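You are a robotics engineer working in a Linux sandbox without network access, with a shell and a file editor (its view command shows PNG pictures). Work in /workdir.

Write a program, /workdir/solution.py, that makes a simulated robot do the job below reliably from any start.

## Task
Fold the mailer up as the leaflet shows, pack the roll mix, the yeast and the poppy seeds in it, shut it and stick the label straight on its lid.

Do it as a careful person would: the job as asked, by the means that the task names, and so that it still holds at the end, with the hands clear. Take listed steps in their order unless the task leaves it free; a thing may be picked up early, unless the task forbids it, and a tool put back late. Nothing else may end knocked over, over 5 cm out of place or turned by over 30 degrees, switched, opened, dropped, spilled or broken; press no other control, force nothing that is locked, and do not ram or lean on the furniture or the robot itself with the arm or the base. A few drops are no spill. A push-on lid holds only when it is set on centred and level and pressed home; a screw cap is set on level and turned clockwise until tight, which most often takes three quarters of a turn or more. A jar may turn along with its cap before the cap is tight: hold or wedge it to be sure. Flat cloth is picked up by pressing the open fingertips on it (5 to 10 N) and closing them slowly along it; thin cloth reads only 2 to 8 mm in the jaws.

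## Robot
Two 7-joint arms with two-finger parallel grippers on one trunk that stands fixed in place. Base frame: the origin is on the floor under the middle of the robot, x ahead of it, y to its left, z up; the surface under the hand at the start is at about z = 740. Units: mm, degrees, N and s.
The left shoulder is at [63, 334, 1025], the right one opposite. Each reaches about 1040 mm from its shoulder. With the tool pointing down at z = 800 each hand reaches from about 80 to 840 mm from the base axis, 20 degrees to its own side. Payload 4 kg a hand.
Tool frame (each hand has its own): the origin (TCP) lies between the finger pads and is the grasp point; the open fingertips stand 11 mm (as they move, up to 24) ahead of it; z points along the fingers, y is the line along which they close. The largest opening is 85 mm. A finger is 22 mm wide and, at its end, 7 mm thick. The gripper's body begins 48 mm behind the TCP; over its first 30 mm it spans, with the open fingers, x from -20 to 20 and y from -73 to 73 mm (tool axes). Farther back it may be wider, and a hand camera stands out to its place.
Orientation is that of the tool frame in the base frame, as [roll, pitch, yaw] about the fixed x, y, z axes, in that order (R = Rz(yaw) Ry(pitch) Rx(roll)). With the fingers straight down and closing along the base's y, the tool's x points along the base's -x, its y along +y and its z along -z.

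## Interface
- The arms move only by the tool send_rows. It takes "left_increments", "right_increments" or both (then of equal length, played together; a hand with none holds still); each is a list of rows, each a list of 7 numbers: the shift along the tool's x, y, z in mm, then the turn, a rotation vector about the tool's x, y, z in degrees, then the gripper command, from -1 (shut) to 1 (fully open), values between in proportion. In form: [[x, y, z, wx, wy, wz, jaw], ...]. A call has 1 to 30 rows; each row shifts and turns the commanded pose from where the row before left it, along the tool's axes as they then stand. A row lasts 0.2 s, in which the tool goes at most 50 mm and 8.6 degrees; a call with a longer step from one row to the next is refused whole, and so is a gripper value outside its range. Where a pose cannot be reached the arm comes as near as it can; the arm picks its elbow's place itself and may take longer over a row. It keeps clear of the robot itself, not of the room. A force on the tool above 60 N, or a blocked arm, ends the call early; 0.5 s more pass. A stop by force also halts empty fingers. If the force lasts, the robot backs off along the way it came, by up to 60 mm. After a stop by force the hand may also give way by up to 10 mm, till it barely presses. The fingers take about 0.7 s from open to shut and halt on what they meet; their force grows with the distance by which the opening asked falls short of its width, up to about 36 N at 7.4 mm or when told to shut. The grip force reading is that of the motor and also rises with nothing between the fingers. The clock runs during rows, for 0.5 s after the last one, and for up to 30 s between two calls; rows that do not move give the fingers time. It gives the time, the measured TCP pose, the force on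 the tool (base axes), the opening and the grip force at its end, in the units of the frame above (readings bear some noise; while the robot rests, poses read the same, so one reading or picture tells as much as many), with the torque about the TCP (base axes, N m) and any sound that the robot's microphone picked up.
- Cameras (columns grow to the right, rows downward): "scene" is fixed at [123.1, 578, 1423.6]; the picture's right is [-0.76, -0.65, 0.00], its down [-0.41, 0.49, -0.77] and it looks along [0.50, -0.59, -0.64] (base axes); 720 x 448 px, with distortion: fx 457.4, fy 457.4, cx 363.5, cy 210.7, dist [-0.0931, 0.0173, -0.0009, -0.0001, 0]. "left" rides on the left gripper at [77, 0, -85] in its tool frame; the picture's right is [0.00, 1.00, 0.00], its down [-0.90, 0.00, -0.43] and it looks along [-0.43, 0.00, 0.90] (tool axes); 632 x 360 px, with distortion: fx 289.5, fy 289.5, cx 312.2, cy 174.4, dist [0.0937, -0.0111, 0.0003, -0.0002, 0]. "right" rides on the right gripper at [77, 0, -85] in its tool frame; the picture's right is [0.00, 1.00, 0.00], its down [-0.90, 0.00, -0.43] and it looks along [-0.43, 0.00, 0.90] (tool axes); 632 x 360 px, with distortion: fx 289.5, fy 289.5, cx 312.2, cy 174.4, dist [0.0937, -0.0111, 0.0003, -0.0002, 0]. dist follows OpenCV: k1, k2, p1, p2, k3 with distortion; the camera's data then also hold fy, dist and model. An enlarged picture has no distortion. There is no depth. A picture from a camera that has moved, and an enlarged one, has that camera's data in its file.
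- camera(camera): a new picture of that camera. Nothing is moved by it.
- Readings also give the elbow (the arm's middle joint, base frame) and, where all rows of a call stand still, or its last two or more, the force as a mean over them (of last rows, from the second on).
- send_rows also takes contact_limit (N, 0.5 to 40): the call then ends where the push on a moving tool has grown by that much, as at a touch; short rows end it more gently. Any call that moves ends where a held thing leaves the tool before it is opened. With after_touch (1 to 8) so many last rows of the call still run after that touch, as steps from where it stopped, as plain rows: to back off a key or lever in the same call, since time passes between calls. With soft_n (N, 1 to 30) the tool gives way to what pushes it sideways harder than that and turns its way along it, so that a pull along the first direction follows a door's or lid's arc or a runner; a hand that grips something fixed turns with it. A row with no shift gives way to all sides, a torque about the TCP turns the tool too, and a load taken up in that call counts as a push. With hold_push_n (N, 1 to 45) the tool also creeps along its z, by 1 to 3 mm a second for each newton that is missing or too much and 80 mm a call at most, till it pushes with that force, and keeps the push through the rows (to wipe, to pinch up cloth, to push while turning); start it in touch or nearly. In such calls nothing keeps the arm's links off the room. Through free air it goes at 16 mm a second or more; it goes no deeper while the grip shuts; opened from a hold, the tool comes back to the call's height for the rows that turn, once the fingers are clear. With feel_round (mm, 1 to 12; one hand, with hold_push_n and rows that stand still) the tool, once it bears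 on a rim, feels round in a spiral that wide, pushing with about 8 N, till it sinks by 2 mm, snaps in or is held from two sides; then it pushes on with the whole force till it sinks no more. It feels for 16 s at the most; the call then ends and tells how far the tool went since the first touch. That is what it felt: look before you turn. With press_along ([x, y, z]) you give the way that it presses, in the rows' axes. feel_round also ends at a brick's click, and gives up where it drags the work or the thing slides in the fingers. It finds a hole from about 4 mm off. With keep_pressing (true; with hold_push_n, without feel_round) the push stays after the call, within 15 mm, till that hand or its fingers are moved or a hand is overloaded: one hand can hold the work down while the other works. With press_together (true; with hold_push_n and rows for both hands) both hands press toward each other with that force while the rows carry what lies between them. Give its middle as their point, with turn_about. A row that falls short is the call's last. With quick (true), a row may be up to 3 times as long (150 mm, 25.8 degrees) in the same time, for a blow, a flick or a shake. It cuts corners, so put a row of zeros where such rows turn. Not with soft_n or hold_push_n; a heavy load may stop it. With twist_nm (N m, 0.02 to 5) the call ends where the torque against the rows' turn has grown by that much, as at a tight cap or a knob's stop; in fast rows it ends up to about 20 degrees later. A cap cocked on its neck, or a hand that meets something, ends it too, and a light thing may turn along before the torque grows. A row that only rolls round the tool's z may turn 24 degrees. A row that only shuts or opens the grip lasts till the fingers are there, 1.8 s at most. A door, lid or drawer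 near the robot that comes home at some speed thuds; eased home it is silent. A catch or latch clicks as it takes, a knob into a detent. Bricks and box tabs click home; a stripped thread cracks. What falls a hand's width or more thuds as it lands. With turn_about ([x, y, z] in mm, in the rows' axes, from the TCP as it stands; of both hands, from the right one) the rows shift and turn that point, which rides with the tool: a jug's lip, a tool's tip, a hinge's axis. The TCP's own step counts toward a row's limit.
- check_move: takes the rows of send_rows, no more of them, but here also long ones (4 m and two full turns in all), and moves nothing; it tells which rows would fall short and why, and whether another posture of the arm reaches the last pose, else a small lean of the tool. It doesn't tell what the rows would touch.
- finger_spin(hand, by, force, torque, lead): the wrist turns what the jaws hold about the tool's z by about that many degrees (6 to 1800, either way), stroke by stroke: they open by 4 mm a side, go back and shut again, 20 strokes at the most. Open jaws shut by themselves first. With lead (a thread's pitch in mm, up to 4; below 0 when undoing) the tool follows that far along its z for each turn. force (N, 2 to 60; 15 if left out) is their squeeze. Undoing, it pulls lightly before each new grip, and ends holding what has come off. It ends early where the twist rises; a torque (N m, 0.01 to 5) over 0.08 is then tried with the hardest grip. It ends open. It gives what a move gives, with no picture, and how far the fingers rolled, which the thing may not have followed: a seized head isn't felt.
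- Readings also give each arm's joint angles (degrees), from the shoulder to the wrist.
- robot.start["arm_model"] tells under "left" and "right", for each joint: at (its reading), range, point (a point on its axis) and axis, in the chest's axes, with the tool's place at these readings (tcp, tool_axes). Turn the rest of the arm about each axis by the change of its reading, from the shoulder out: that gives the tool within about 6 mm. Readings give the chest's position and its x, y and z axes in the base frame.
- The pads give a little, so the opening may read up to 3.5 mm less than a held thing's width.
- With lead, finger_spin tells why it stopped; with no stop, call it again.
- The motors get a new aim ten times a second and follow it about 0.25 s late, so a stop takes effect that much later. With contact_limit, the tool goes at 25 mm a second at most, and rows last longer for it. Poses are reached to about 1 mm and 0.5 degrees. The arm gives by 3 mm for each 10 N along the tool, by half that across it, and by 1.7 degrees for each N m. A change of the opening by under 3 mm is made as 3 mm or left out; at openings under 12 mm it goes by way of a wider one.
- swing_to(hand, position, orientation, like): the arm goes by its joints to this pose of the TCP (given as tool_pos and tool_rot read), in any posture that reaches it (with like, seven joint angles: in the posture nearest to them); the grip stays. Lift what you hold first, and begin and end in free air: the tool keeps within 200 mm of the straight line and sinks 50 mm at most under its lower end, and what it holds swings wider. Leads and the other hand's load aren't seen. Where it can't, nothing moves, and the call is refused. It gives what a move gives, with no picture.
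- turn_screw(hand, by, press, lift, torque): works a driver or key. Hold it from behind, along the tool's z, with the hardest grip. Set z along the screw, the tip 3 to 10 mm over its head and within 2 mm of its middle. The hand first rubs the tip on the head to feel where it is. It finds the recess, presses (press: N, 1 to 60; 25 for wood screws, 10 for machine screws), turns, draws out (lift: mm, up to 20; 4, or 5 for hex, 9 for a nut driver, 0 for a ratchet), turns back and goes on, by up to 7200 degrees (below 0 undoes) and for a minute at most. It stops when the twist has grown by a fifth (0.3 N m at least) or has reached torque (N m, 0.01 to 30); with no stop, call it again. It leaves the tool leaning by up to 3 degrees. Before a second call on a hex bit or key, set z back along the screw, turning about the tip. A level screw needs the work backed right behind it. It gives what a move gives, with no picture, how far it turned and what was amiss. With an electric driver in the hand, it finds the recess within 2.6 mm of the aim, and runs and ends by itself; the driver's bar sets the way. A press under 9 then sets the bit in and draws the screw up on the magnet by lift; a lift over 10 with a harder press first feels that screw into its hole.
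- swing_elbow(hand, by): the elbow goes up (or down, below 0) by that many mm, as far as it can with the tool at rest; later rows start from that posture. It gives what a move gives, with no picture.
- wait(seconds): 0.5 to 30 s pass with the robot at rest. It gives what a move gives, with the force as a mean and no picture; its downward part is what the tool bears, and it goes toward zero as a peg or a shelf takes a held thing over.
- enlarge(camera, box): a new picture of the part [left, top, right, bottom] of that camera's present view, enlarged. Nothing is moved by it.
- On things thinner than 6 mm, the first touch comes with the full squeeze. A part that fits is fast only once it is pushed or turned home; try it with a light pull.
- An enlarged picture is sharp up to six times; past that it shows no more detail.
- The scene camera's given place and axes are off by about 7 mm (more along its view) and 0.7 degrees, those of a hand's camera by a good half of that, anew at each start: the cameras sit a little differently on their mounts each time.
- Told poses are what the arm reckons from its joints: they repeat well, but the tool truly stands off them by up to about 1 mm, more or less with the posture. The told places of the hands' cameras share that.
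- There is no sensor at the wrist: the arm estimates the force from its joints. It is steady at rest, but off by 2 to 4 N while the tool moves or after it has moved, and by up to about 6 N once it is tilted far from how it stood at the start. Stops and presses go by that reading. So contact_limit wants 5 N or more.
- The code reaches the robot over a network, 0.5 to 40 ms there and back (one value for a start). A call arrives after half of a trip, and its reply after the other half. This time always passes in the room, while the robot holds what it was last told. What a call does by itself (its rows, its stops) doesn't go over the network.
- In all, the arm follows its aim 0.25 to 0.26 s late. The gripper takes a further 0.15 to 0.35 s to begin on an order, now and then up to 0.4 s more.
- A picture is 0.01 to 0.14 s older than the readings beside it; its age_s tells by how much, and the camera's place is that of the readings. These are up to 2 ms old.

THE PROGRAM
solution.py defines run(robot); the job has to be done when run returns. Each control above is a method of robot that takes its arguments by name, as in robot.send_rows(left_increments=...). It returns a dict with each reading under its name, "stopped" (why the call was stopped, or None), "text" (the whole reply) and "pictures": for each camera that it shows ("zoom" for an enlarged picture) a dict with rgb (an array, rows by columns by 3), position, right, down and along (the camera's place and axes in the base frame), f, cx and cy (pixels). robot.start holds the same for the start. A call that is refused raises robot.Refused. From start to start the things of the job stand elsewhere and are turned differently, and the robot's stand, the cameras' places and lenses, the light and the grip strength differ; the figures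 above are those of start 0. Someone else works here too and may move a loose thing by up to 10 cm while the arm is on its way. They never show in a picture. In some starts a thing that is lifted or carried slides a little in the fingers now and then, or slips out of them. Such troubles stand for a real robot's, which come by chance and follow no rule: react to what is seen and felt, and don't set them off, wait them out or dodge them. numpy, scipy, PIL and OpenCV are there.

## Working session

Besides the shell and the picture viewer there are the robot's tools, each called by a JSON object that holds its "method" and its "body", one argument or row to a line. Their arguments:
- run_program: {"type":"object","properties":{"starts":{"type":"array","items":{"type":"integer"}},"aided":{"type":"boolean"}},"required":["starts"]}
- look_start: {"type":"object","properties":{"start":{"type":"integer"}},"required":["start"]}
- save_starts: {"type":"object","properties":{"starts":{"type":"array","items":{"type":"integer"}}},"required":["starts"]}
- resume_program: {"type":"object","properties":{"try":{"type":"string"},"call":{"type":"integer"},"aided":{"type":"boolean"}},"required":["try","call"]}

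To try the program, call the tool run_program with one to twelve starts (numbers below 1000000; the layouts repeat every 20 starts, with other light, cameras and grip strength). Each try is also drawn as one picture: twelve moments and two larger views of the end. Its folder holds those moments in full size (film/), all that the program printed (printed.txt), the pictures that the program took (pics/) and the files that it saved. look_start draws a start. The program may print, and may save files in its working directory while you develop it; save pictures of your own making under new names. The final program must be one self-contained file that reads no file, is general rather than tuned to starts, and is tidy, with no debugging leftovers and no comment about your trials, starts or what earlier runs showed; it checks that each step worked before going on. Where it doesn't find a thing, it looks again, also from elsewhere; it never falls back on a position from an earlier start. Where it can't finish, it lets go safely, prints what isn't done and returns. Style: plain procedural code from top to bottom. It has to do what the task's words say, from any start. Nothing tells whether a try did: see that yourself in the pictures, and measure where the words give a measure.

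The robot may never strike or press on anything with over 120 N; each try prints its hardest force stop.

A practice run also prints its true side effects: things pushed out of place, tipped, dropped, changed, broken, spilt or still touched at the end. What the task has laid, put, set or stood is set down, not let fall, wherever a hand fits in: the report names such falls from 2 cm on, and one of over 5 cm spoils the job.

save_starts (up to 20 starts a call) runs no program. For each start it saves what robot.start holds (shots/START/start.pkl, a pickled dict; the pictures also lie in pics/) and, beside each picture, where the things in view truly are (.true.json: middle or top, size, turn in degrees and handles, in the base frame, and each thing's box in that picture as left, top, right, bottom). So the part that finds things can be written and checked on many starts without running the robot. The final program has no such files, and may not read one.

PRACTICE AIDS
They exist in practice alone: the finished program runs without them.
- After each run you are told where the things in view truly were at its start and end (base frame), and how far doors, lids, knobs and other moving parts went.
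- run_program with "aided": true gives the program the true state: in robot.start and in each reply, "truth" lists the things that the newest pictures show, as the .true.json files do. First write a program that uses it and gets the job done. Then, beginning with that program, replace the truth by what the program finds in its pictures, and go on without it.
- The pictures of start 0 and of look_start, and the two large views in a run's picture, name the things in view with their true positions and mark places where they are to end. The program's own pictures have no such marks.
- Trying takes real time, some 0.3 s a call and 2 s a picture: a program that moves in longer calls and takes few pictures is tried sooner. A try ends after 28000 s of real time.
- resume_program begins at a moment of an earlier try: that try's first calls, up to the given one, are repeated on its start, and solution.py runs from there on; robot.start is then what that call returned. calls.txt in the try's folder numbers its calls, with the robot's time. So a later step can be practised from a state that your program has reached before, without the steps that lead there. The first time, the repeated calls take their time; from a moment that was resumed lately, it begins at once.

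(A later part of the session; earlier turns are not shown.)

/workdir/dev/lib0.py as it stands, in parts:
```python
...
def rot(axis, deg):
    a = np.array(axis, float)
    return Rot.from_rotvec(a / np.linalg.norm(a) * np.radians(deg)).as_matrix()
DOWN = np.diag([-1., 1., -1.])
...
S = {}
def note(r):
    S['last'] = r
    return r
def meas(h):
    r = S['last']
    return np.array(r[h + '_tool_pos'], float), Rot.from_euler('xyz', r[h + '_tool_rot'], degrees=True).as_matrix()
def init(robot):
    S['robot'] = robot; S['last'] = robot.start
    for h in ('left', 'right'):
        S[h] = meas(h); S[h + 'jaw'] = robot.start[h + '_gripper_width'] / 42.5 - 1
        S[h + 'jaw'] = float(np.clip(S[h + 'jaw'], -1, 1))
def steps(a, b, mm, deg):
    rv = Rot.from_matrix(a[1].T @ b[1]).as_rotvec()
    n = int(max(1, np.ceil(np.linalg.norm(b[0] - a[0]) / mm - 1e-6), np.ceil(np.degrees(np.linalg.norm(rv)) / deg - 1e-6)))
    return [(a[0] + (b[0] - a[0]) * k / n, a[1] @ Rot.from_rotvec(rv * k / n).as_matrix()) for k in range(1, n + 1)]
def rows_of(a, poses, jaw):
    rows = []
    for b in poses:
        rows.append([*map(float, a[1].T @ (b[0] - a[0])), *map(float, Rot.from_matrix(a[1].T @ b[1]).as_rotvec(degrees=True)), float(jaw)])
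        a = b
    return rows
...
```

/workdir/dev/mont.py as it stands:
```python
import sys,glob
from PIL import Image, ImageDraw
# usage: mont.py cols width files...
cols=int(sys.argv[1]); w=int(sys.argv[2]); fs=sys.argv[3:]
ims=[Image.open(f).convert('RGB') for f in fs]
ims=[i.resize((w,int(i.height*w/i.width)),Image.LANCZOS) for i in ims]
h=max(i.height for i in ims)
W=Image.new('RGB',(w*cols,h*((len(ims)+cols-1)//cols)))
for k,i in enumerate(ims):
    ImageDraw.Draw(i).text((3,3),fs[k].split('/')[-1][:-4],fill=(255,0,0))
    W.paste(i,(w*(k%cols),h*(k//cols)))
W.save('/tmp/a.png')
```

{"method": "run_program", "body": {
  "starts": [4]
}}

```text
start 4: the program ran to its end; ended at 11 s after 9 calls; force stops 0; side effects: none; picture: runs/005_start4/film.png
truly, at the start (base frame, mm): mailer middle [376.0, 89.0, 741.0], turned -101.0 degrees; roll mix middle [542.0, 251.0, 756.0], turned -22.0 degrees; mailer inside top [380.0, 88.0, 743.0], turned -101.0 degrees; yeast middle [374.0, 412.0, 750.0], turned 85.0 degrees; poppy seeds middle [495.0, 410.0, 750.0], turned 29.0 degrees; label middle [435.0, -354.0, 815.0], turned -78.0 degrees; mailer right outer wall middle [353.0, -36.0, 741.0], turned to -0.0 degrees (shut 90.0, open 0.0); mailer right wall top middle [347.0, -68.0, 741.0], turned to 0.0 degrees (shut 90.0, open 0.0); mailer right back ear middle [439.0, -46.0, 741.0], turned to 0.0 degrees (shut 90.0, open 0.0); mailer right front ear middle [269.0, -14.0, 741.0], turned to -0.0 degrees (shut 90.0, open 0.0); mailer back wall middle [463.0, 73.0, 741.0], turned to -0.0 degrees (shut 90.0, open 0.0); mailer right inner wall middle [341.0, -99.0, 741.0], turned to 0.0 degrees (shut 90.0, open 0.0); mailer front wall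 middle [290.0, 105.0, 741.0], turned to 0.0 degrees (shut 90.0, open 0.0); mailer left inner wall middle [412.0, 277.0, 741.0], turned to 0.0 degrees (shut 90.0, open 0.0); mailer right lid wing middle [529.0, -50.0, 741.0], turned to 0.0 degrees (shut 90.0, open 0.0); mailer lid middle [548.0, 57.0, 741.0], turned to -0.0 degrees (shut 90.0, open 0.0)
truly, at the end (base frame, mm): mailer middle [376.0, 89.0, 741.0], turned -101.0 degrees; roll mix middle [542.0, 251.0, 756.0], turned -22.0 degrees; mailer inside top [380.0, 88.0, 743.0], turned -101.0 degrees; yeast middle [374.0, 412.0, 750.0], turned 85.0 degrees; poppy seeds middle [495.0, 410.0, 750.0], turned 29.0 degrees; label middle [435.0, -354.0, 815.0], turned -78.0 degrees; mailer right back ear middle [439.0, -46.0, 741.0], turned to 0.0 degrees (shut 90.0, open 0.0); mailer right lid wing middle [529.0, -50.0, 741.0], turned to 0.0 degrees (shut 90.0, open 0.0); mailer right inner wall middle [341.0, -99.0, 741.0], turned to 0.0 degrees (shut 90.0, open 0.0); mailer right wall top middle [347.0, -68.0, 741.0], turned to 0.0 degrees (shut 90.0, open 0.0); mailer right outer wall middle [353.0, -36.0, 741.0], turned to -0.0 degrees (shut 90.0, open 0.0); label feeder middle [470.0, -346.0, 777.0], turned -78.0 degrees; mailer back wall middle [463.0, 73.0, 741.0], turned to -0.0 degrees (shut 90.0, open 0.0); mailer lid middle [548.0, 57.0, 741.0], turned to -0.0 degrees (shut 90.0, open 0.0); mailer right front ear middle [269.0, -14.0, 741.0], turned to -0.0 degrees (shut 90.0, open 0.0); mailer left wall top middle [406.0, 246.0, 741.0], turned to 0.0 degrees (shut 90.0, open 0.0)
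truly, parts that move: mailer right outer wall turns from 90 (shut) to 0 (open) degrees: -0 at the start, -0 to -0 on the way, -0 at the end; mailer right wall top turns from 90 (shut) to 0 (open) degrees: 0 at the start, 0 to 0 on the way, 0 at the end; mailer right back ear turns from 90 (shut) to 0 (open) degrees: 0 at the start, 0 to 0 on the way, 0 at the end; mailer right front ear turns from 90 (shut) to 0 (open) degrees: -0 at the start, -0 to -0 on the way, -0 at the end; mailer back wall turns from 90 (shut) to 0 (open) degrees: -0 at the start, -0 to -0 on the way, -0 at the end; mailer right inner wall turns from 90 (shut) to 0 (open) degrees: 0 at the start, 0 to 0 on the way, 0 at the end; mailer front wall turns from 90 (shut) to 0 (open) degrees: 0 at the start, 0 to 0 on the way, 0 at the end; mailer left inner wall turns from 90 (shut) to 0 (open) degrees: 0 at the start, 0 to 0 on the way, 0 at the end
time: 4.8
left_tool_pos: [449.9, 229.7, 1089.8]
left_tool_rot: [179.7, 64.8, 89.7]
left_wrist_force: [0.5, 1.6, 0.2]
left_ft_torque: [-0.11, 0.09, -0.02]
left_gripper_width: 85.2
left_grip_force: 0.0
left_joint angles: [-4.0, 26.1, 29.5, 102.3, -61.0, 103.6, -40.6]
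left_elbow: [247.0, 349.2, 1400.9]
right_tool_pos: [450.1, -120.1, 1000.4]
right_tool_rot: [179.9, 0.1, 180.0]
right_wrist_force: [0.1, -0.2, 1.0]
right_ft_torque: [0.07, 0.05, -0.01]
right_gripper_width: 85.2
right_grip_force: 0.1
right_joint angles: [31.3, 20.4, 4.4, 89.9, -1.7, 69.7, 153.4]
right_elbow: [188.9, -258.1, 1419.0]
left joints allow a turn about the tool's z of: [220.0, -140.0]
chest position: [-0.0, 0.0, 1024.6]
chest axes: [[1.0, 0.0, 0.0], [0.0, 1.0, 0.0], [0.0, 0.0, 1.0]]
[[450.1, -120.1, 1000.4], [[-0.9999984769132877, -3.046171104686821e-06, 0.0017453257076118663], [1.2246444703050037e-16, 0.9999984769132877, 0.0017453283658983227], [-0.0017453283658983088, 0.0017453257076118802, -0.9999969538288953]]]
[[448.8, -120.2, 1000.0], [[-0.0714973354358784, -0.9974351417665952, 0.0033569323230987695], [-0.9974392637421412, 0.07149093200445981, -0.0019904237410727915], [0.0017453283658983086, -0.0034906460986588493, -0.9999923845803574]]]
9.8 0.0 24.1
[[448.7, -120.0, 1000.0], [[-0.0714973354358784, -0.9974351417665952, 0.0033569323230987695], [-0.9974392637421412, 0.07149093200445981, -0.0019904237410727915], [0.0017453283658983086, -0.0034906460986588493, -0.9999923845803574]]]
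11.2 30.0 0.1
[[448.7, -120.0, 1000.0], [[-0.0714973354358784, -0.9974351417665952, 0.0033569323230987695], [-0.9974392637421412, 0.07149093200445981, -0.0019904237410727915], [0.0017453283658983086, -0.0034906460986588493, -0.9999923845803574]]]
```

```bash
cd /workdir; cat > dev/grip.py <<'EOF'
import json,numpy as np,cv2,glob
from PIL import Image
def load(f):
    p=json.load(open(f[:-4]+'.json'));p['rgb']=np.array(Image.open(f).convert('RGB'));return p
poses=[json.loads(l) for l in open('runs/005_start4/printed.txt') if l.startswith('[[')]
fs=sorted(glob.glob('runs/005_start4/pics/*zoom.png'))
outs=[]
k=2
for i,(f,(tp,tR)) in enumerate(zip(fs,poses)):
    p=load(f);tR=np.array(tR)
    a,z=np.meshgrid(np.arange(-110,130,1/k),np.arange(-200,40,1/k))
    L=np.stack([a,0*a,z],-1) if i==0 else np.stack([0*a,a,z],-1)
    P=L@tR.T+tp
    d=P-p['position'];zz=d@p['along']
    x=(d@p['right']/zz*p['f']+p['cx']).astype('f4');y=(d@p['down']/zz*p['f']+p['cy']).astype('f4')
    im=cv2.remap(p['rgb'],x,y,cv2.INTER_LINEAR)
    im=(255*(im/255.)**.55).astype('u1')
    for g in range(-100,130,20):
        cv2.line(im,((g+110)*k,470),((g+110)*k,480),(255,0,0));cv2.putText(im,str(g),((g+110)*k-12,465),0,.35,(255,0,0))
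    for g in range(-200,40,20):
        cv2.line(im,(0,(g+200)*k),(10,(g+200)*k),(255,0,0));cv2.putText(im,str(g),(12,(g+200)*k+4),0,.35,(255,0,0))
    outs.append(im)
Image.fromarray(np.hstack(outs[:3])).save('/tmp/a.png')
EOF
python3 dev/grip.py
```

```text
(no output)
```

View /tmp/a.png

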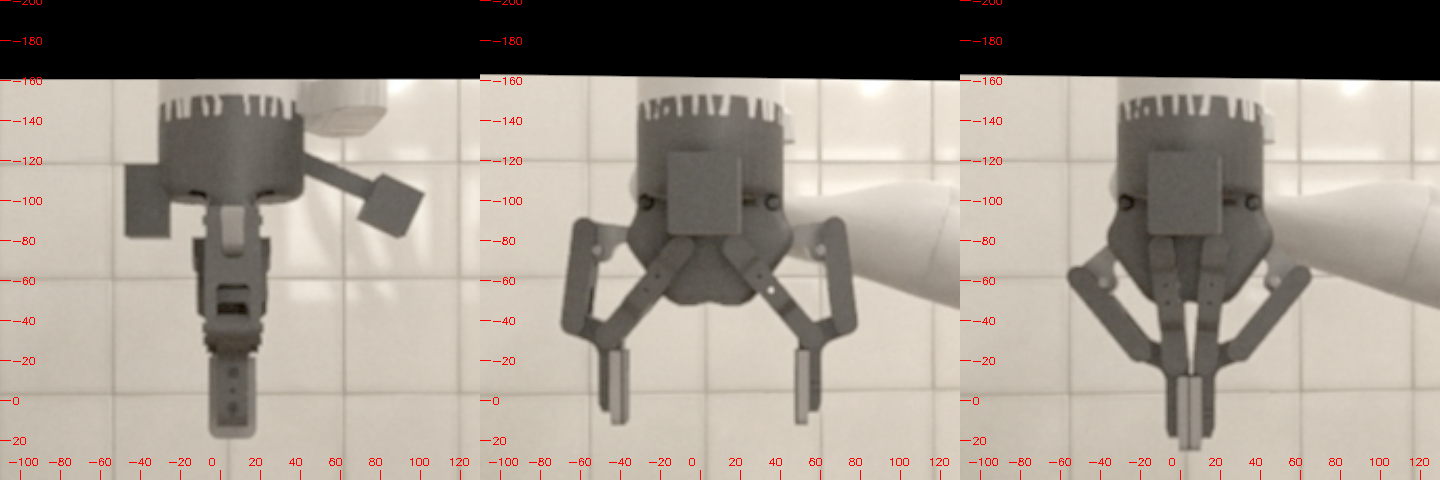

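```bash
cd /workdir/dev; cat >> lib0.py <<'EOF'

def path(h, poses, mm=45, deg=8, **kw):
    a = S[h]; seq = []
    for b in poses:
        seq += steps(seq[-1] if seq else a, b, mm, deg)
    rows = rows_of(a, seq, S[h + 'jaw'])
    for i in range(0, len(rows), 30):
        r = note(S['robot'].send_rows(**{h + '_increments': rows[i:i + 30]}, **kw))
        if r['stopped']:
            print('stopped', r['stopped']); S[h] = meas(h); return r
    S[h] = seq[-1]
    return r
KNOWN = {}
def truth(cams=('scene',)):
    T = {}
    for c in cams:
        r = S['robot'].camera(camera=c)
        T.update({t['name']: t for t in r['truth']})
    KNOWN.update(T)
    return T
def short(n): return ''.join(w[0] for w in n.split()[1:]).upper()
def angles(T): return ' '.join(f"{short(n)}={t['now']:.0f}" for n, t in sorted(T.items()) if 'now' in t and abs(t['now']) > .5)
def setframe(t):
    S['O'] = np.array([t['centre'][0], t['centre'][1], 740.]); S['M'] = rot(Z, t['yaw'])
def W(p): return S['O'] + S['M'] @ np.array(p, float)
def tool(z, y):
    z = np.array(z, float); z /= np.linalg.norm(z); y = np.array(y, float); y -= z * (y @ z); y /= np.linalg.norm(y)
    return np.column_stack([np.cross(y, z), y, z])
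def at(p, R, off=(0, 0, 24)):
    R = S['M'] @ R
    return W(p) - R @ np.array(off, float), R
def force(h): return np.round(S['M'].T @ np.array(S['last'][h + '_wrist_force']), 1)
def tipm(h, off=(0, 0, 24)):
    p, R = meas(h); return np.round(S['M'].T @ (p + R @ np.array(off, float) - S['O']), 1)
def remarks(r):
    return [l for l in r['text'].split('\n') if not l.startswith(('time', 'left_', 'right_', 'chest', 'left joints', 'right joints'))]
EOF
cat > e1.py <<'EOF'
def run(robot):
    init(robot)
    T = {t['name']: t for t in robot.start['truth']}
    setframe(T['mailer'])
    RL = tool([0.2, 0, -1], [-1, 0, 0]); RR = tool([0, 0, -1], [-1, 0, 0])
    S['leftjaw'] = S['rightjaw'] = -1
    path('left', [at([0, 0, 100], RL), at([0, 0, 15], RL)])
    r = path('left', [at([0, 0, -5], RL)], contact_limit=8); print(tipm('left'), force('left'), remarks(r))
    p = tipm('left')
    r = path('left', [at(p - [0, 0, 5], RL)]); print(tipm('left'), force('left'), remarks(r))
    path('right', [at([235, 0, 100], RR), at([235, 0, 10], RR)])
    r = path('right', [at([235, 0, -5], RR)], contact_limit=6); print(tipm('right'), force('right'), remarks(r))
    z0 = tipm('right')[2]
    r = path('right', [at([235, 0, 0.7], RR)]); print(tipm('right'), force('right'), remarks(r), 'truth' in r, len(r.get('truth')))
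    for u in (228, 226, 225, 224, 223, 222):
        r = path('right', [at([u, 0, 0.7], RR)]); print(u, tipm('right'), force('right'), force('left'))
    for a in (3, 6, 10, 15, 20, 30, 40, 50, 60):
        c, s = np.cos(np.radians(a)), np.sin(np.radians(a))
        r = path('right', [at([98 + 7 + 117 * c, 0, 0.7 + 117 * s], RR)], mm=5)
        T = truth()
        print(a, tipm('right'), force('right'), force('left'), angles(T), T['mailer']['centre'], remarks(r))
    r = path('right', [at([250, 0, 110], RR)])
    for i in range(3):
        print(angles(truth())); robot.wait(seconds=5)
EOF
cat lib0.py e1.py > ../solution.py
```

```text
(no output)
```

{"method": "run_program", "body": {
  "starts": [1],
  "aided": true
}}

```text
start 1: the program ran to its end; ended at 44 s after 37 calls; force stops 0; side effects: kit box is still touched; picture: runs/006_start1/film.png
truly, at the start (base frame, mm): mailer middle [401.0, 103.0, 741.0], turned -104.0 degrees; roll mix middle [614.0, 396.0, 756.0], turned -65.0 degrees; mailer inside top [405.0, 102.0, 743.0], turned -104.0 degrees; yeast middle [407.0, 440.0, 750.0], turned -83.0 degrees; poppy seeds middle [559.0, 270.0, 750.0], turned 98.0 degrees; label middle [534.0, -235.0, 815.0], turned -78.0 degrees; mailer right back ear middle [456.0, -36.0, 741.0], turned to 0.0 degrees (shut 90.0, open 0.0); mailer right lid wing middle [546.0, -44.0, 741.0], turned to 0.0 degrees (shut 90.0, open 0.0); mailer right wall top middle [363.0, -53.0, 741.0], turned to 0.0 degrees (shut 90.0, open 0.0); mailer right outer wall middle [370.0, -21.0, 741.0], turned to -0.0 degrees (shut 90.0, open 0.0); mailer right inner wall middle [355.0, -84.0, 741.0], turned to 0.0 degrees (shut 90.0, open 0.0); label feeder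 middle [569.0, -227.0, 777.0], turned -78.0 degrees; mailer back wall middle [486.0, 82.0, 741.0], turned to -0.0 degrees (shut 90.0, open 0.0); mailer lid middle [570.0, 61.0, 741.0], turned to -0.0 degrees (shut 90.0, open 0.0); mailer right front ear middle [288.0, 6.0, 741.0], turned to -0.0 degrees (shut 90.0, open 0.0); mailer left inner wall middle [446.0, 289.0, 741.0], turned to 0.0 degrees (shut 90.0, open 0.0)
truly, at the end (base frame, mm): mailer middle [402.0, 105.0, 741.0], turned -104.0 degrees; roll mix middle [614.0, 396.0, 756.0], turned -65.0 degrees; mailer inside top [406.0, 104.0, 743.0], turned -104.0 degrees; yeast middle [407.0, 440.0, 750.0], turned -83.0 degrees; poppy seeds middle [559.0, 270.0, 750.0], turned 98.0 degrees; label middle [534.0, -235.0, 815.0], turned -78.0 degrees; mailer back wall middle [487.0, 84.0, 741.0], turned to -0.0 degrees (shut 90.0, open 0.0); mailer front wall middle [317.0, 126.0, 742.0], turned to 0.0 degrees (shut 90.0, open 0.0); mailer left outer wall middle [432.0, 229.0, 742.0], turned to 0.0 degrees (shut 90.0, open 0.0); mailer right outer wall middle [371.0, -18.0, 742.0], turned to 0.6 degrees (shut 90.0, open 0.0); mailer right inner wall middle [356.0, -81.0, 743.0], turned to 0.5 degrees (shut 90.0, open 0.0); mailer left back ear middle [515.0, 202.0, 742.0], turned to 0.0 degrees (shut 90.0, open 0.0); mailer left front ear middle [347.0, 244.0, 742.0], turned to 0.0 degrees (shut 90.0, open 0.0); mailer right back ear middle [457.0, -33.0, 742.0], turned to 0.0 degrees (shut 90.0, open 0.0); mailer right front ear middle [288.0, 9.0, 742.0], turned to 0.0 degrees (shut 90.0, open 0.0); mailer left wall top middle [440.0, 261.0, 742.0], turned to -0.0 degrees (shut 90.0, open 0.0)
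truly, parts that move: mailer right back ear turns from 90 (shut) to 0 (open) degrees: 0 at the start, 0 to 0 on the way, 0 at the end; mailer right lid wing turns from 90 (shut) to 0 (open) degrees: 0 at the start, 0 to 0 on the way, 0 at the end; mailer right wall top turns from 90 (shut) to 0 (open) degrees: 0 at the start, 0 to 0.7 on the way, 0.7 at the end; mailer right outer wall turns from 90 (shut) to 0 (open) degrees: -0 at the start, -0 to 0.6 on the way, 0.6 at the end; mailer right inner wall turns from 90 (shut) to 0 (open) degrees: 0 at the start, 0 to 0.5 on the way, 0.5 at the end; mailer back wall turns from 90 (shut) to 0 (open) degrees: -0 at the start, -0 to -0 on the way, -0 at the end; mailer lid turns from 90 (shut) to 0 (open) degrees: -0 at the start, -0 to -0 on the way, -0 at the end; mailer right front ear turns from 90 (shut) to 0 (open) degrees: -0 at the start, -0 to -0 on the way, 0 at the end
stopped stopped in row 1 (left hand): the force on the tool changed by as much as was asked; the commanded pose now lies on the row's line, as far along as the tool got
[-0.1  0.5  3.4] [-0.   0.1  2. ] ["stopped in row 1 (left hand): the force on the tool changed by as much as was asked; the commanded pose now lies on the row's line, as far along as the tool got"]
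[-0.1  0.5  2.9] [-0.7 -2.1 11.5] []
stopped stopped in row 1 (right hand): the force on the tool changed by as much as was asked; the commanded pose now lies on the row's line, as far along as the tool got
[ 2.345e+02 -0.000e+00 -2.000e-01] [-0.8 -0.2  0.7] ["stopped in row 1 (right hand): the force on the tool changed by as much as was asked; the commanded pose now lies on the row's line, as far along as the tool got"]
[ 2.353e+02 -6.000e-01 -2.000e-01] [-0.8  0.1 -0.7] [] True 16
228 [ 2.277e+02  2.000e-01 -3.000e-01] [ 1.7  0.2 -0.7] [0.  0.7 1.6]
226 [ 2.264e+02 -4.000e-01 -2.000e-01] [ 1.1  0.6 -0.9] [-0.   0.6  1.9]
225 [225.7   0.3  -0.4] [ 0.6  0.9 -1.2] [0.  0.7 1.9]
224 [ 2.251e+02 -2.000e-01 -1.000e-01] [ 2.3  1.2 -0.3] [-0.3  0.7  1.9]
223 [ 2.232e+02 -1.000e-01 -2.000e-01] [ 2.4  0.4 -1.1] [-0.2  0.8  1.3]
222 [ 2.227e+02  3.000e-01 -2.000e-01] [ 2.5  0.4 -1.1] [-0.4  0.7  2.3]
3 [2.224e+02 2.000e-01 6.700e+00] [ 0.8  0.3 -2. ] [-0.2  0.7  1.9] ROW=1 RWT=1 [402.0, 105.0, 741.0] []
6 [2.217e+02 1.000e-01 1.260e+01] [ 0.5  0.5 -2.3] [-0.1  0.5  1.9] ROW=1 RWT=1 [402.0, 105.0, 741.0] []
10 [ 2.205e+02 -2.000e-01  2.040e+01] [-0.  -0.4 -2.6] [-0.1  0.3  2. ] ROW=1 RWT=1 [402.0, 105.0, 741.0] []
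15 [2.186e+02 2.000e-01 3.000e+01] [ 0.5  0.3 -2.2] [-0.1  0.3  1.9] ROW=1 RWT=1 [402.0, 105.0, 741.0] []
20 [215.    0.3  40.5] [ 1.2  1.4 -1.8] [-0.1  0.3  1.9] ROW=1 RWT=1 [402.0, 105.0, 741.0] []
30 [206.5  -0.4  58.7] [ 0.8  1.3 -2.4] [0.  0.3 1.9] ROW=1 RWT=1 [402.0, 105.0, 741.0] []
40 [195.9  -0.2  75.7] [ 0.9  0.8 -2.7] [0.1 0.3 1.9] ROW=1 RWT=1 [402.0, 105.0, 741.0] []
50 [181.   -0.4  89.9] [ 1.3  1.3 -3.3] [0.2 0.4 1.9] ROW=1 RWT=1 [402.0, 105.0, 741.0] []
60 [164.4  -0.4 100.8] [-0.   0.5 -0.9] [0.2 0.4 1.8] ROW=1 RWT=1 [402.0, 105.0, 741.0] []
ROW=1
ROW=1
ROW=1
```

```bash
cd /workdir/dev; cat >> lib0.py <<'EOF'
np.set_printoptions(suppress=True, linewidth=200)
def press(h, n, keep=True, k=4, **kw):
    r = note(S['robot'].send_rows(**{h + '_increments': [[0, 0, 0, 0, 0, 0, S[h + 'jaw']]] * k}, hold_push_n=n, keep_pressing=keep, **kw))
    S[h] = meas(h)
    return r
EOF
cat > e1.py <<'EOF'
def run(robot):
    init(robot)
    T = {t['name']: t for t in robot.start['truth']}
    setframe(T['mailer'])
    RL = tool([0.2, 0, -1], [-1, 0, 0]); RR = tool([0, 0, -1], [-1, 0, 0])
    S['leftjaw'] = S['rightjaw'] = -1
    path('left', [at([0, 0, 100], RL), at([0, 0, 5], RL)])
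    r = press('left', 25); print(r['time'], tipm('left'), force('left'), remarks(r))
    path('right', [at([235, 0, 100], RR), at([235, 0, 10], RR), at([232, 0, 0.7], RR)]); print(tipm('right'), force('right'), force('left'))
    for u in (226, 224, 223, 222):
        r = path('right', [at([u, 0, 0.7], RR)]); print(u, tipm('right'), force('right'), force('left'))
    for a in (3, 6, 10, 15, 20, 30, 40, 50, 60):
        c, s = np.cos(np.radians(a)), np.sin(np.radians(a))
        r = path('right', [at([98 + 7 + 117 * c, 0, 0.7 + 117 * s], RR)], mm=5)
        T = truth()
        print(a, tipm('right'), force('right'), force('left'), angles(T), T['mailer']['centre'], remarks(r))
    r = path('right', [at([250, 0, 110], RR)])
    for i in range(3):
        print(angles(truth())); robot.wait(seconds=5)
EOF
cat lib0.py e1.py > ../solution.py
```

```text
(no output)
```

{"method": "run_program", "body": {
  "starts": [1],
  "aided": true
}}

```text
start 1: the program ran to its end; ended at 39 s after 32 calls; force stops 0; side effects: kit box is still touched; picture: runs/007_start1/film.png
truly, at the start (base frame, mm): mailer middle [401.0, 103.0, 741.0], turned -104.0 degrees; roll mix middle [614.0, 396.0, 756.0], turned -65.0 degrees; mailer inside top [405.0, 102.0, 743.0], turned -104.0 degrees; yeast middle [407.0, 440.0, 750.0], turned -83.0 degrees; poppy seeds middle [559.0, 270.0, 750.0], turned 98.0 degrees; label middle [534.0, -235.0, 815.0], turned -78.0 degrees; mailer right back ear middle [456.0, -36.0, 741.0], turned to 0.0 degrees (shut 90.0, open 0.0); mailer right lid wing middle [546.0, -44.0, 741.0], turned to 0.0 degrees (shut 90.0, open 0.0); mailer right wall top middle [363.0, -53.0, 741.0], turned to 0.0 degrees (shut 90.0, open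 0.0); mailer right outer wall middle [370.0, -21.0, 741.0], turned to -0.0 degrees (shut 90.0, open 0.0); mailer right inner wall middle [355.0, -84.0, 741.0], turned to 0.0 degrees (shut 90.0, open 0.0); label feeder middle [569.0, -227.0, 777.0], turned -78.0 degrees; mailer back wall middle [486.0, 82.0, 741.0], turned to -0.0 degrees (shut 90.0, open 0.0); mailer lid middle [570.0, 61.0, 741.0], turned to -0.0 degrees (shut 90.0, open 0.0); mailer right front ear middle [288.0, 6.0, 741.0], turned to -0.0 degrees (shut 90.0, open 0.0); mailer left inner wall middle [446.0, 289.0, 741.0], turned to 0.0 degrees (shut 90.0, open 0.0)
truly, at the end (base frame, mm): mailer middle [401.0, 102.0, 741.0], turned -104.0 degrees; roll mix middle [614.0, 396.0, 756.0], turned -65.0 degrees; mailer inside top [405.0, 101.0, 743.0], turned -104.0 degrees; yeast middle [407.0, 440.0, 750.0], turned -83.0 degrees; poppy seeds middle [559.0, 270.0, 750.0], turned 98.0 degrees; label middle [534.0, -235.0, 815.0], turned -78.0 degrees; mailer back wall middle [487.0, 81.0, 741.0], turned to 0.0 degrees (shut 90.0, open 0.0); mailer front wall middle [316.0, 123.0, 742.0], turned to 0.0 degrees (shut 90.0, open 0.0); mailer left outer wall middle [431.0, 226.0, 741.0], turned to 0.0 degrees (shut 90.0, open 0.0); mailer right outer wall middle [371.0, -22.0, 742.0], turned to 0.0 degrees (shut 90.0, open 0.0); mailer right inner wall middle [355.0, -84.0, 742.0], turned to -0.0 degrees (shut 90.0, open 0.0); mailer left back ear middle [514.0, 199.0, 742.0], turned to 0.0 degrees (shut 90.0, open 0.0); mailer left front ear middle [345.0, 240.0, 742.0], turned to 0.0 degrees (shut 90.0, open 0.0); mailer right back ear middle [456.0, -36.0, 742.0], turned to 0.0 degrees (shut 90.0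, open 0.0); mailer right front ear middle [288.0, 5.0, 742.0], turned to 0.0 degrees (shut 90.0, open 0.0); mailer left wall top middle [439.0, 257.0, 741.0], turned to -0.0 degrees (shut 90.0, open 0.0)
truly, parts that move: mailer right back ear turns from 90 (shut) to 0 (open) degrees: 0 at the start, 0 to 0 on the way, 0 at the end; mailer right lid wing turns from 90 (shut) to 0 (open) degrees: 0 at the start, 0 to 0 on the way, 0 at the end; mailer right wall top turns from 90 (shut) to 0 (open) degrees: 0 at the start, 0 to 0 on the way, -0 at the end; mailer right outer wall turns from 90 (shut) to 0 (open) degrees: -0 at the start, -0 to -0 on the way, 0 at the end; mailer right inner wall turns from 90 (shut) to 0 (open) degrees: 0 at the start, 0 to 0 on the way, -0 at the end; mailer back wall turns from 90 (shut) to 0 (open) degrees: -0 at the start, -0 to -0 on the way, 0 at the end; mailer lid turns from 90 (shut) to 0 (open) degrees: -0 at the start, -0 to -0 on the way, -0 at the end; mailer right front ear turns from 90 (shut) to 0 (open) degrees: -0 at the start, -0 to -0 on the way, 0 at the end
4.3 [0.8 0.7 2.6] [-5.1 -4.8 23.9] []
[232.   -0.3   0.5] [ 0.   0.8 -0.6] [-5.  -4.7 23.7]
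226 [225.6  -0.2   1. ] [ 1.3  0.3 -1.2] [-5.1 -4.7 24. ]
224 [225.   -0.4   1.3] [ 2.6 -0.4  3. ] [-5.  -4.7 23.9]
223 [224.1  -0.3   2.1] [ 3.  -0.5  2.9] [-5.1 -4.7 23.9]
222 [223.2  -0.4   2.1] [ 3.6 -0.2  4. ] [-5.  -4.6 23.7]
3 [221.5   0.5   7. ] [ 0.7 -0.  -2.6] [-5.  -4.8 24.1]  [401.0, 102.0, 741.0] []
6 [221.6  -0.4  12.9] [ 0.9  0.5 -2.3] [-4.9 -4.6 24.1]  [401.0, 102.0, 741.0] []
10 [220.2   0.   21.6] [ 0.8  0.7 -1.8] [-5.1 -4.8 24.2]  [401.0, 102.0, 741.0] []
15 [218.2  -0.2  31.5] [ 0.2  1.1 -1.2] [-5.  -4.7 23.9]  [401.0, 102.0, 741.0] []
20 [214.5   0.2  40.6] [ 0.3 -0.2 -1.7] [-5.  -4.8 23.9]  [401.0, 102.0, 741.0] []
30 [206.5  -0.2  59. ] [-0.   0.6 -2.5] [-5.  -4.8 24. ]  [401.0, 102.0, 741.0] []
40 [195.1  -0.4  75.7] [ 0.2  0.4 -1.9] [-4.9 -4.7 24. ]  [401.0, 102.0, 741.0] []
50 [180.5  -0.5  90.8] [ 1.2  0.8 -2.7] [-5.  -4.5 23.6]  [401.0, 102.0, 741.0] []
60 [163.7  -0.7 101.7] [ 1.4  1.7 -1. ] [-5.  -4.5 23.8]  [401.0, 102.0, 741.0] []
```

```bash
cd /workdir/dev; cat > e1.py <<'EOF'
def run(robot):
    init(robot)
    T = {t['name']: t for t in robot.start['truth']}
    setframe(T['mailer'])
    RL = tool([0.2, 0, -1], [-1, 0, 0])
    S['leftjaw'] = S['rightjaw'] = -1
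    path('left', [at([0, 0, 100], RL), at([0, 0, 5], RL)])
    r = press('left', 30); print(r['time'], tipm('left'), force('left'), remarks(r))
    for lean in (0, -15, 8, -30):
        RR = tool([-np.tan(np.radians(lean)), 0, -1], [-1, 0, 0])
        off = (0, 7, 24)
        zz = max(0, 14 * np.sin(np.radians(lean))) - 1.5
        print('lean', lean)
        path('right', [at([235, 0, 60], RR, off), at([228, 0, 10], RR, off), at([224, 0, zz], RR, off)]); print(tipm('right', off), force('right'))
        for u in (219, 217, 216, 215, 214):
            r = path('right', [at([u, 0, zz], RR, off)]); print(u, tipm('right', off), force('right'))
        for z in (2, 5, 10):
            r = path('right', [at([214, 0, z], RR, off)], mm=2)
            T = truth()
            print(z, tipm('right', off), force('right'), angles(T), T['mailer']['centre'], remarks(r))
        r = path('right', [at([235, 0, 12], RR, off), at([235, 0, 60], RR, off)])
        print(angles(truth()))
EOF
cat lib0.py e1.py > ../solution.py
```

```text
(no output)
```

{"method": "run_program", "body": {
  "starts": [1],
  "aided": true
}}

```text
start 1: the program ran to its end; ended at 45 s after 58 calls; force stops 0; side effects: kit box is still touched; picture: runs/008_start1/film.png
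truly, at the start (base frame, mm): mailer middle [401.0, 103.0, 741.0], turned -104.0 degrees; roll mix middle [614.0, 396.0, 756.0], turned -65.0 degrees; mailer inside top [405.0, 102.0, 743.0], turned -104.0 degrees; yeast middle [407.0, 440.0, 750.0], turned -83.0 degrees; poppy seeds middle [559.0, 270.0, 750.0], turned 98.0 degrees; label middle [534.0, -235.0, 815.0], turned -78.0 degrees; mailer right back ear middle [456.0, -36.0, 741.0], turned to 0.0 degrees (shut 90.0, open 0.0); mailer right lid wing middle [546.0, -44.0, 741.0], turned to 0.0 degrees (shut 90.0, open 0.0); mailer right wall top middle [363.0, -53.0, 741.0], turned to 0.0 degrees (shut 90.0, open 0.0); mailer right outer wall middle [370.0, -21.0, 741.0], turned to -0.0 degrees (shut 90.0, open 0.0); mailer right inner wall middle [355.0, -84.0, 741.0], turned to 0.0 degrees (shut 90.0, open 0.0); label feeder middle [569.0, -227.0, 777.0], turned -78.0 degrees; mailer back wall middle [486.0, 82.0, 741.0], turned to -0.0 degrees (shut 90.0, open 0.0); mailer lid middle [570.0, 61.0, 741.0], turned to -0.0 degrees (shut 90.0, open 0.0); mailer right front ear middle [288.0, 6.0, 741.0], turned to -0.0 degrees (shut 90.0, open 0.0); mailer left inner wall middle [446.0, 289.0, 741.0], turned to 0.0 degrees (shut 90.0, open 0.0)
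truly, at the end (base frame, mm): mailer middle [401.0, 102.0, 741.0], turned -104.0 degrees; roll mix middle [614.0, 396.0, 756.0], turned -65.0 degrees; mailer inside top [405.0, 101.0, 743.0], turned -104.0 degrees; yeast middle [407.0, 440.0, 750.0], turned -83.0 degrees; poppy seeds middle [559.0, 270.0, 750.0], turned 98.0 degrees; label middle [534.0, -235.0, 815.0], turned -78.0 degrees; mailer back wall middle [487.0, 81.0, 741.0], turned to 0.0 degrees (shut 90.0, open 0.0); mailer right inner wall middle [355.0, -84.0, 742.0], turned to 0.0 degrees (shut 90.0, open 0.0); mailer front wall middle [316.0, 123.0, 741.0], turned to 0.0 degrees (shut 90.0, open 0.0); mailer right wall top middle [363.0, -53.0, 742.0], turned to -0.0 degrees (shut 90.0, open 0.0); mailer left outer wall middle [431.0, 226.0, 741.0], turned to 0.0 degrees (shut 90.0, open 0.0); mailer right outer wall middle [371.0, -22.0, 742.0], turned to 0.0 degrees (shut 90.0, open 0.0); mailer left back ear middle [514.0, 199.0, 741.0], turned to 0.0 degrees (shut 90.0, open 0.0); mailer left front ear middle [346.0, 240.0, 741.0], turned to 0.0 degrees (shut 90.0, open 0.0); mailer right back ear middle [456.0, -36.0, 742.0], turned to 0.0 degrees (shut 90.0, open 0.0); mailer right front ear middle [288.0, 5.0, 742.0], turned to 0.0 degrees (shut 90.0, open 0.0)
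truly, parts that move: mailer right back ear turns from 90 (shut) to 0 (open) degrees: 0 at the start, 0 to 0 on the way, 0 at the end; mailer right lid wing turns from 90 (shut) to 0 (open) degrees: 0 at the start, 0 to 0 on the way, 0 at the end; mailer right wall top turns from 90 (shut) to 0 (open) degrees: 0 at the start, 0 to 4.9 on the way, -0 at the end; mailer right outer wall turns from 90 (shut) to 0 (open) degrees: -0 at the start, -0 to 3.1 on the way, 0 at the end; mailer right inner wall turns from 90 (shut) to 0 (open) degrees: 0 at the start, 0 to 4.8 on the way, 0 at the end; mailer back wall turns from 90 (shut) to 0 (open) degrees: -0 at the start, -0 to -0 on the way, 0 at the end; mailer lid turns from 90 (shut) to 0 (open) degrees: -0 at the start, -0 to -0 on the way, -0 at the end; mailer right front ear turns from 90 (shut) to 0 (open) degrees: -0 at the start, -0 to -0 on the way, 0 at the end
4.3 [0.5 0.8 2.5] [-5.7 -5.1 28.5] []
lean 0
[224.9  -0.4  -0.1] [2.9 0.6 4.9]
219 [219.6  -0.1   0. ] [3.3 0.5 3.1]
217 [218.9  -0.3  -0.2] [4.5 0.1 3.8]
216 [218.9  -0.3  -0.2] [5.3 0.2 4.2]
215 [218.6  -0.4  -0.2] [7.6 1.2 4.5]
214 [218.1  -0.1  -0.3] [8.9 0.8 5.3]
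2 [218.2  -0.2   0.2] [ 7.3  1.5 -0.6]  [401.0, 102.0, 741.0] []
5 [218.1  -0.2   4. ] [ 6.9  1.4 -1.2] RIW=1 ROW=1 RWT=2 [401.0, 102.0, 741.0] []
10 [217.6  -0.1   9.2] [ 6.2  0.8 -1.1] RIW=3 ROW=2 RWT=3 [401.0, 102.0, 741.0] []
RIW=1 ROW=1 RWT=1
lean -15
[224.2  -0.5  -1. ] [ 1.5 -0.2  1.1]
219 [219.5  -0.7  -0.9] [ 4.  -0.7 -1.7]
217 [219.4  -0.6  -1. ] [ 6.3  0.3 -1.3]
216 [219.3  -0.6  -1.1] [ 7.5 -0.9 -0.6]
215 [218.9  -0.4  -1.2] [ 9.6 -0.4 -0.2]
214 [218.9  -0.4  -1.2] [ 9.9 -0.5  0.1]
2 [218.8  -0.6   1.6] [ 9.1  0.6 -2.4] RIW=1 RWT=1 [401.0, 102.0, 741.0] []
5 [218.6  -0.4   4.7] [ 8.9  0.2 -2. ] RIW=3 RWT=3 [401.0, 102.0, 741.0] []
10 [217.7  -0.5  10.3] [ 7.3 -0.7 -1.4] RIW=5 ROW=1 RWT=5 [401.0, 102.0, 741.0] []
RIW=1 ROW=1 RWT=1
lean 8
[224.2   0.1   1.5] [ 0.5 -0.4 -1.5]
219 [219.6   0.6   1.4] [ 1.   0.8 -1.7]
217 [218.1  -0.2   1.4] [ 4.2  0.1 -0.1]
216 [217.9  -0.2   1.4] [5.8 1.5 0.2]
215 [217.7  -0.3   1.4] [7.1 1.3 0.6]
214 [217.8  -0.1   1.1] [9.9 2.6 1.5]
2 [217.7  -0.1   1.5] [ 9.8  2.6 -0.6] RIW=1 ROW=1 RWT=1 [401.0, 102.0, 741.0] []
5 [217.7  -0.2   4.7] [ 6.8  1.4 -1.7] RIW=1 ROW=2 RWT=1 [401.0, 102.0, 741.0] []
10 [217.3  -0.2  10.5] [ 7.2  1.1 -3. ] RIW=2 ROW=3 RWT=3 [401.0, 102.0, 741.0] []
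RIW=1 RWT=1
lean -30
[223.9  -0.4  -0.3] [-0.   1.8  0. ]
219 [219.7   0.    0.5] [2.  1.6 1. ]
217 [218.5   0.1   0.8] [3.1 1.7 2.2]
216 [216.    0.2   1. ] [3.4 1.6 2.8]
215 [215.5   0.3   1.1] [2.8 0.8 1.2]
214 [215.1   0.4   0.9] [4.  1.8 3. ]
2 [213.8  -0.2   2.7] [-0.   2.6 -2.2]  [401.0, 102.0, 741.0] []
5 [214.    0.7   5.9] [-0.   1.  -1.5]  [401.0, 102.0, 741.0] []
10 [214.2  -0.4  10.9] [ 0.8  1.1 -1.1]  [401.0, 102.0, 741.0] []
```

```bash
cd /workdir
cd dev; cat > e1.py <<'EOF'
def run(robot):
    init(robot)
    T = {t['name']: t for t in robot.start['truth']}
    setframe(T['mailer'])
    RL = tool([0, 0.5, -1], [-1, 0, 0])
    RL = tool([0.3, 0, -1], [-1, 0, 0])
    S['leftjaw'] = S['rightjaw'] = -1
    path('left', [at([-60, 0, 100], RL), at([-60, 0, 5], RL)])
    r = press('left', 30); print(r['time'], tipm('left'), force('left'), remarks(r))
    RR = tool([0, 0, -1], [-1, 0, 0]); off = (0, 7, 24)
    path('right', [at([235, 0, 60], RR, off), at([228, 0, 10], RR, off), at([224, 0, -1.5], RR, off), at([214, 0, -1.5], RR, off)])
    def rep(a):
        T = truth(); print(a, tipm('right', off), force('right'), angles(T), T['mailer']['centre'], T['mailer']['tilt'])
    for a in (5, 10, 15, 20, 30, 40, 50, 60):
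        c, s = np.cos(np.radians(a)), np.sin(np.radians(a))
        r = path('right', [at([98 + 115 * c, 0, -1 + 115 * s], RR, off)], mm=5); rep(a)
    r = path('right', [at([250, 0, 110], RR)])
    for i in range(3):
        print(angles(truth())); robot.wait(seconds=5)
    RR = tool([-0.5, 0, -1], [-1, 0, 0])
    path('right', [at([250, 0, 40], RR, off), at([230, 0, 10], RR, off)])
    for u, z in ((200, 10), (170, 15), (140, 25), (120, 35), (105, 45), (95, 45), (85, 45)):
        path('right', [at([u, 0, z], RR, off)], mm=10); rep(u)
    path('right', [at([200, 0, 45], RR, off)], mm=20)
    for i in range(3):
        print(angles(truth())); robot.wait(seconds=5)
EOF
cat lib0.py e1.py > ../solution.py
```

```text
(no output)
```

{"method": "run_program", "body": {
  "starts": [1],
  "aided": true
}}

```text
start 1: the program ran to its end; ended at 65 s after 48 calls; force stops 0; side effects: kit box is still touched; picture: runs/009_start1/film.png
truly, at the start (base frame, mm): mailer middle [401.0, 103.0, 741.0], turned -104.0 degrees; roll mix middle [614.0, 396.0, 756.0], turned -65.0 degrees; mailer inside top [405.0, 102.0, 743.0], turned -104.0 degrees; yeast middle [407.0, 440.0, 750.0], turned -83.0 degrees; poppy seeds middle [559.0, 270.0, 750.0], turned 98.0 degrees; label middle [534.0, -235.0, 815.0], turned -78.0 degrees; mailer right back ear middle [456.0, -36.0, 741.0], turned to 0.0 degrees (shut 90.0, open 0.0); mailer right lid wing middle [546.0, -44.0, 741.0], turned to 0.0 degrees (shut 90.0, open 0.0); mailer right wall top middle [363.0, -53.0, 741.0], turned to 0.0 degrees (shut 90.0, open 0.0); mailer right outer wall middle [370.0, -21.0, 741.0], turned to -0.0 degrees (shut 90.0, open 0.0); mailer right inner wall middle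 [355.0, -84.0, 741.0], turned to 0.0 degrees (shut 90.0, open 0.0); label feeder middle [569.0, -227.0, 777.0], turned -78.0 degrees; mailer back wall middle [486.0, 82.0, 741.0], turned to -0.0 degrees (shut 90.0, open 0.0); mailer lid middle [570.0, 61.0, 741.0], turned to -0.0 degrees (shut 90.0, open 0.0); mailer right front ear middle [288.0, 6.0, 741.0], turned to -0.0 degrees (shut 90.0, open 0.0); mailer left inner wall middle [446.0, 289.0, 741.0], turned to 0.0 degrees (shut 90.0, open 0.0)
truly, at the end (base frame, mm): mailer middle [401.0, 101.0, 741.0], turned -104.0 degrees; roll mix middle [614.0, 396.0, 756.0], turned -65.0 degrees; mailer inside top [405.0, 100.0, 743.0], turned -104.0 degrees; yeast middle [407.0, 440.0, 750.0], turned -83.0 degrees; poppy seeds middle [559.0, 270.0, 750.0], turned 98.0 degrees; label middle [534.0, -235.0, 815.0], turned -78.0 degrees; mailer left outer wall middle [432.0, 225.0, 742.0], turned to 0.0 degrees (shut 90.0, open 0.0); mailer right inner wall middle [355.0, -85.0, 742.0], turned to -1.5 degrees (shut 90.0, open 0.0); mailer right wall top middle [363.0, -54.0, 742.0], turned to 1.3 degrees (shut 90.0, open 0.0); mailer left wall top middle [439.0, 257.0, 742.0], turned to -0.0 degrees (shut 90.0, open 0.0); mailer left back ear middle [514.0, 198.0, 742.0], turned to 0.0 degrees (shut 90.0, open 0.0); mailer left front ear middle [346.0, 240.0, 742.0], turned to 0.0 degrees (shut 90.0, open 0.0); mailer right outer wall middle [371.0, -22.0, 742.0], turned to 0.4 degrees (shut 90.0, open 0.0); mailer back wall middle [487.0, 80.0, 741.0], turned to 0.0 degrees (shut 90.0, open 0.0); mailer front wall middle [316.0, 122.0, 742.0], turned to 0.0 degrees (shut 90.0, open 0.0); mailer left inner wall middle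 [447.0, 288.0, 742.0], turned to -0.0 degrees (shut 90.0, open 0.0)
truly, parts that move: mailer right back ear turns from 90 (shut) to 0 (open) degrees: 0 at the start, 0 to 0 on the way, 0 at the end; mailer right lid wing turns from 90 (shut) to 0 (open) degrees: 0 at the start, 0 to 0 on the way, 0 at the end; mailer right wall top turns from 90 (shut) to 0 (open) degrees: 0 at the start, 0 to 16.6 on the way, 1.3 at the end; mailer right outer wall turns from 90 (shut) to 0 (open) degrees: -0 at the start, -0 to 13.6 on the way, 0.4 at the end; mailer right inner wall turns from 90 (shut) to 0 (open) degrees: 0 at the start, -1.5 to 14.3 on the way, -1.5 at the end; mailer back wall turns from 90 (shut) to 0 (open) degrees: -0 at the start, -0 to -0 on the way, 0 at the end; mailer lid turns from 90 (shut) to 0 (open) degrees: -0 at the start, -0 to -0 on the way, -0 at the end; mailer right front ear turns from 90 (shut) to 0 (open) degrees: -0 at the start, -0 to -0 on the way, 0 at the end
4.1 [-59.7   1.2   2.6] [-8.5 -4.4 30.5] []
5 [217.4  -0.4   8.4] [ 7.6  1.2 -1.3] RIW=4 RWT=4 [401.0, 102.0, 741.0] 0
10 [215.5  -0.4  18. ] [ 7.9  2.2 -0.5] RIW=8 ROW=1 RWT=8 [401.0, 102.0, 741.0] 0
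15 [213.2  -0.7  28.2] [ 7.2  1.1 -1.3] RIW=10 ROW=4 RWT=10 [401.0, 102.0, 741.0] 0
20 [209.1  -0.6  38. ] [ 5.   0.5 -0.9] RIW=12 ROW=7 RWT=12 [401.0, 102.0, 741.0] 0
30 [200.   -0.5  56.1] [ 4.8  0.6 -0.3] RIW=14 ROW=14 RWT=17 [401.0, 102.0, 741.0] 0
40 [186.3  -0.1  73.3] [ 0.5  1.2 -1.9] RIW=-2 RWT=1 [401.0, 102.0, 741.0] 0
50 [171.9  -0.1  87.2] [ 1.7  0.8 -1.6] RIW=-2 RWT=1 [401.0, 102.0, 741.0] 0
60 [155.9  -0.4  99. ] [ 0.6 -0.2 -2.7] RIW=-2 RWT=1 [401.0, 102.0, 741.0] 0
RIW=-2 RWT=1
RIW=-2 RWT=1
RIW=-2 RWT=1
200 [200.8   0.2   9.9] [ 1.1  1.1 -1.6] RIW=-2 RWT=1 [401.0, 102.0, 741.0] 0
170 [169.6   0.5  15.6] [ 1.8  1.  -2.8] RIW=-2 RWT=1 [401.0, 102.0, 741.0] 0
140 [141.   -0.2  25.4] [ 1.3  0.6 -1.9] RIW=-2 RWT=1 [401.0, 102.0, 741.0] 0
120 [120.   -0.3  35.1] [ 1.6  1.7 -1.8] RIW=-2 RWT=1 [401.0, 102.0, 741.0] 0
105 [105.6  -0.4  45.8] [ 1.5  1.2 -3.5] RIW=-2 RWT=1 [401.0, 102.0, 741.0] 0
95 [95.7 -0.4 44.9] [ 0.4  0.4 -2.5] RIW=-2 RWT=1 [401.0, 102.0, 741.0] 0
85 [85.2 -0.3 45.1] [ 0.7  0.4 -1.5] RIW=-2 RWT=1 [401.0, 102.0, 741.0] 0
RIW=-2 RWT=1
RIW=-2 RWT=1
RIW=-2 RWT=1
```

```bash
cd /workdir/dev; cat > e1.py <<'EOF'
def run(robot):
    init(robot)
    T = {t['name']: t for t in robot.start['truth']}
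    setframe(T['mailer'])
    RL = tool([0.5, -0.3, -1], [-1, 0, 0])
    S['leftjaw'] = S['rightjaw'] = -1
    path('left', [at([-50, 35, 100], RL), at([-50, 35, 7], RL)])
    r = press('left', 30); print(r['time'], tipm('left'), force('left'), remarks(r))
    RR = tool([0, 0, -1], [-1, 0, 0]); off = (-11, 0, 24)
    U = 60
    path('right', [at([U, -135, 60], RR, off), at([U, -128, 10], RR, off), at([U, -124, -1], RR, off), at([U, -113, -1], RR, off)])
    def rep(a):
        T = truth(); print(a, tipm('right', off), force('right'), angles(T), T['mailer']['centre'], T['mailer']['tilt'], remarks(S['last']))
    rep(0)
    def arc(a, r, dz=0):
        c, s = np.cos(np.radians(a)), np.sin(np.radians(a))
        return at([U, -59 - r * c, -1 + r * s + dz], RR, off)
    for a in (10, 20, 30, 40, 50, 60):
        r = path('right', [arc(a, 54 - a / 12)], mm=4); rep(a)
    for a in (75, 90, 105, 120, 135, 150, 165):
        path('right', [arc(b, 48) for b in range(30, a + 1, 15)] if a > 75 else [arc(a, 48)], mm=15); rep(a)
        path('right', [arc(b, 48) for b in range(a, 14, -15)], mm=15); rep('back')
    robot.wait(seconds=20); rep('20s')
    robot.wait(seconds=30); rep('50s')
EOF
cat lib0.py e1.py > ../solution.py
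```

```text
(no output)
```

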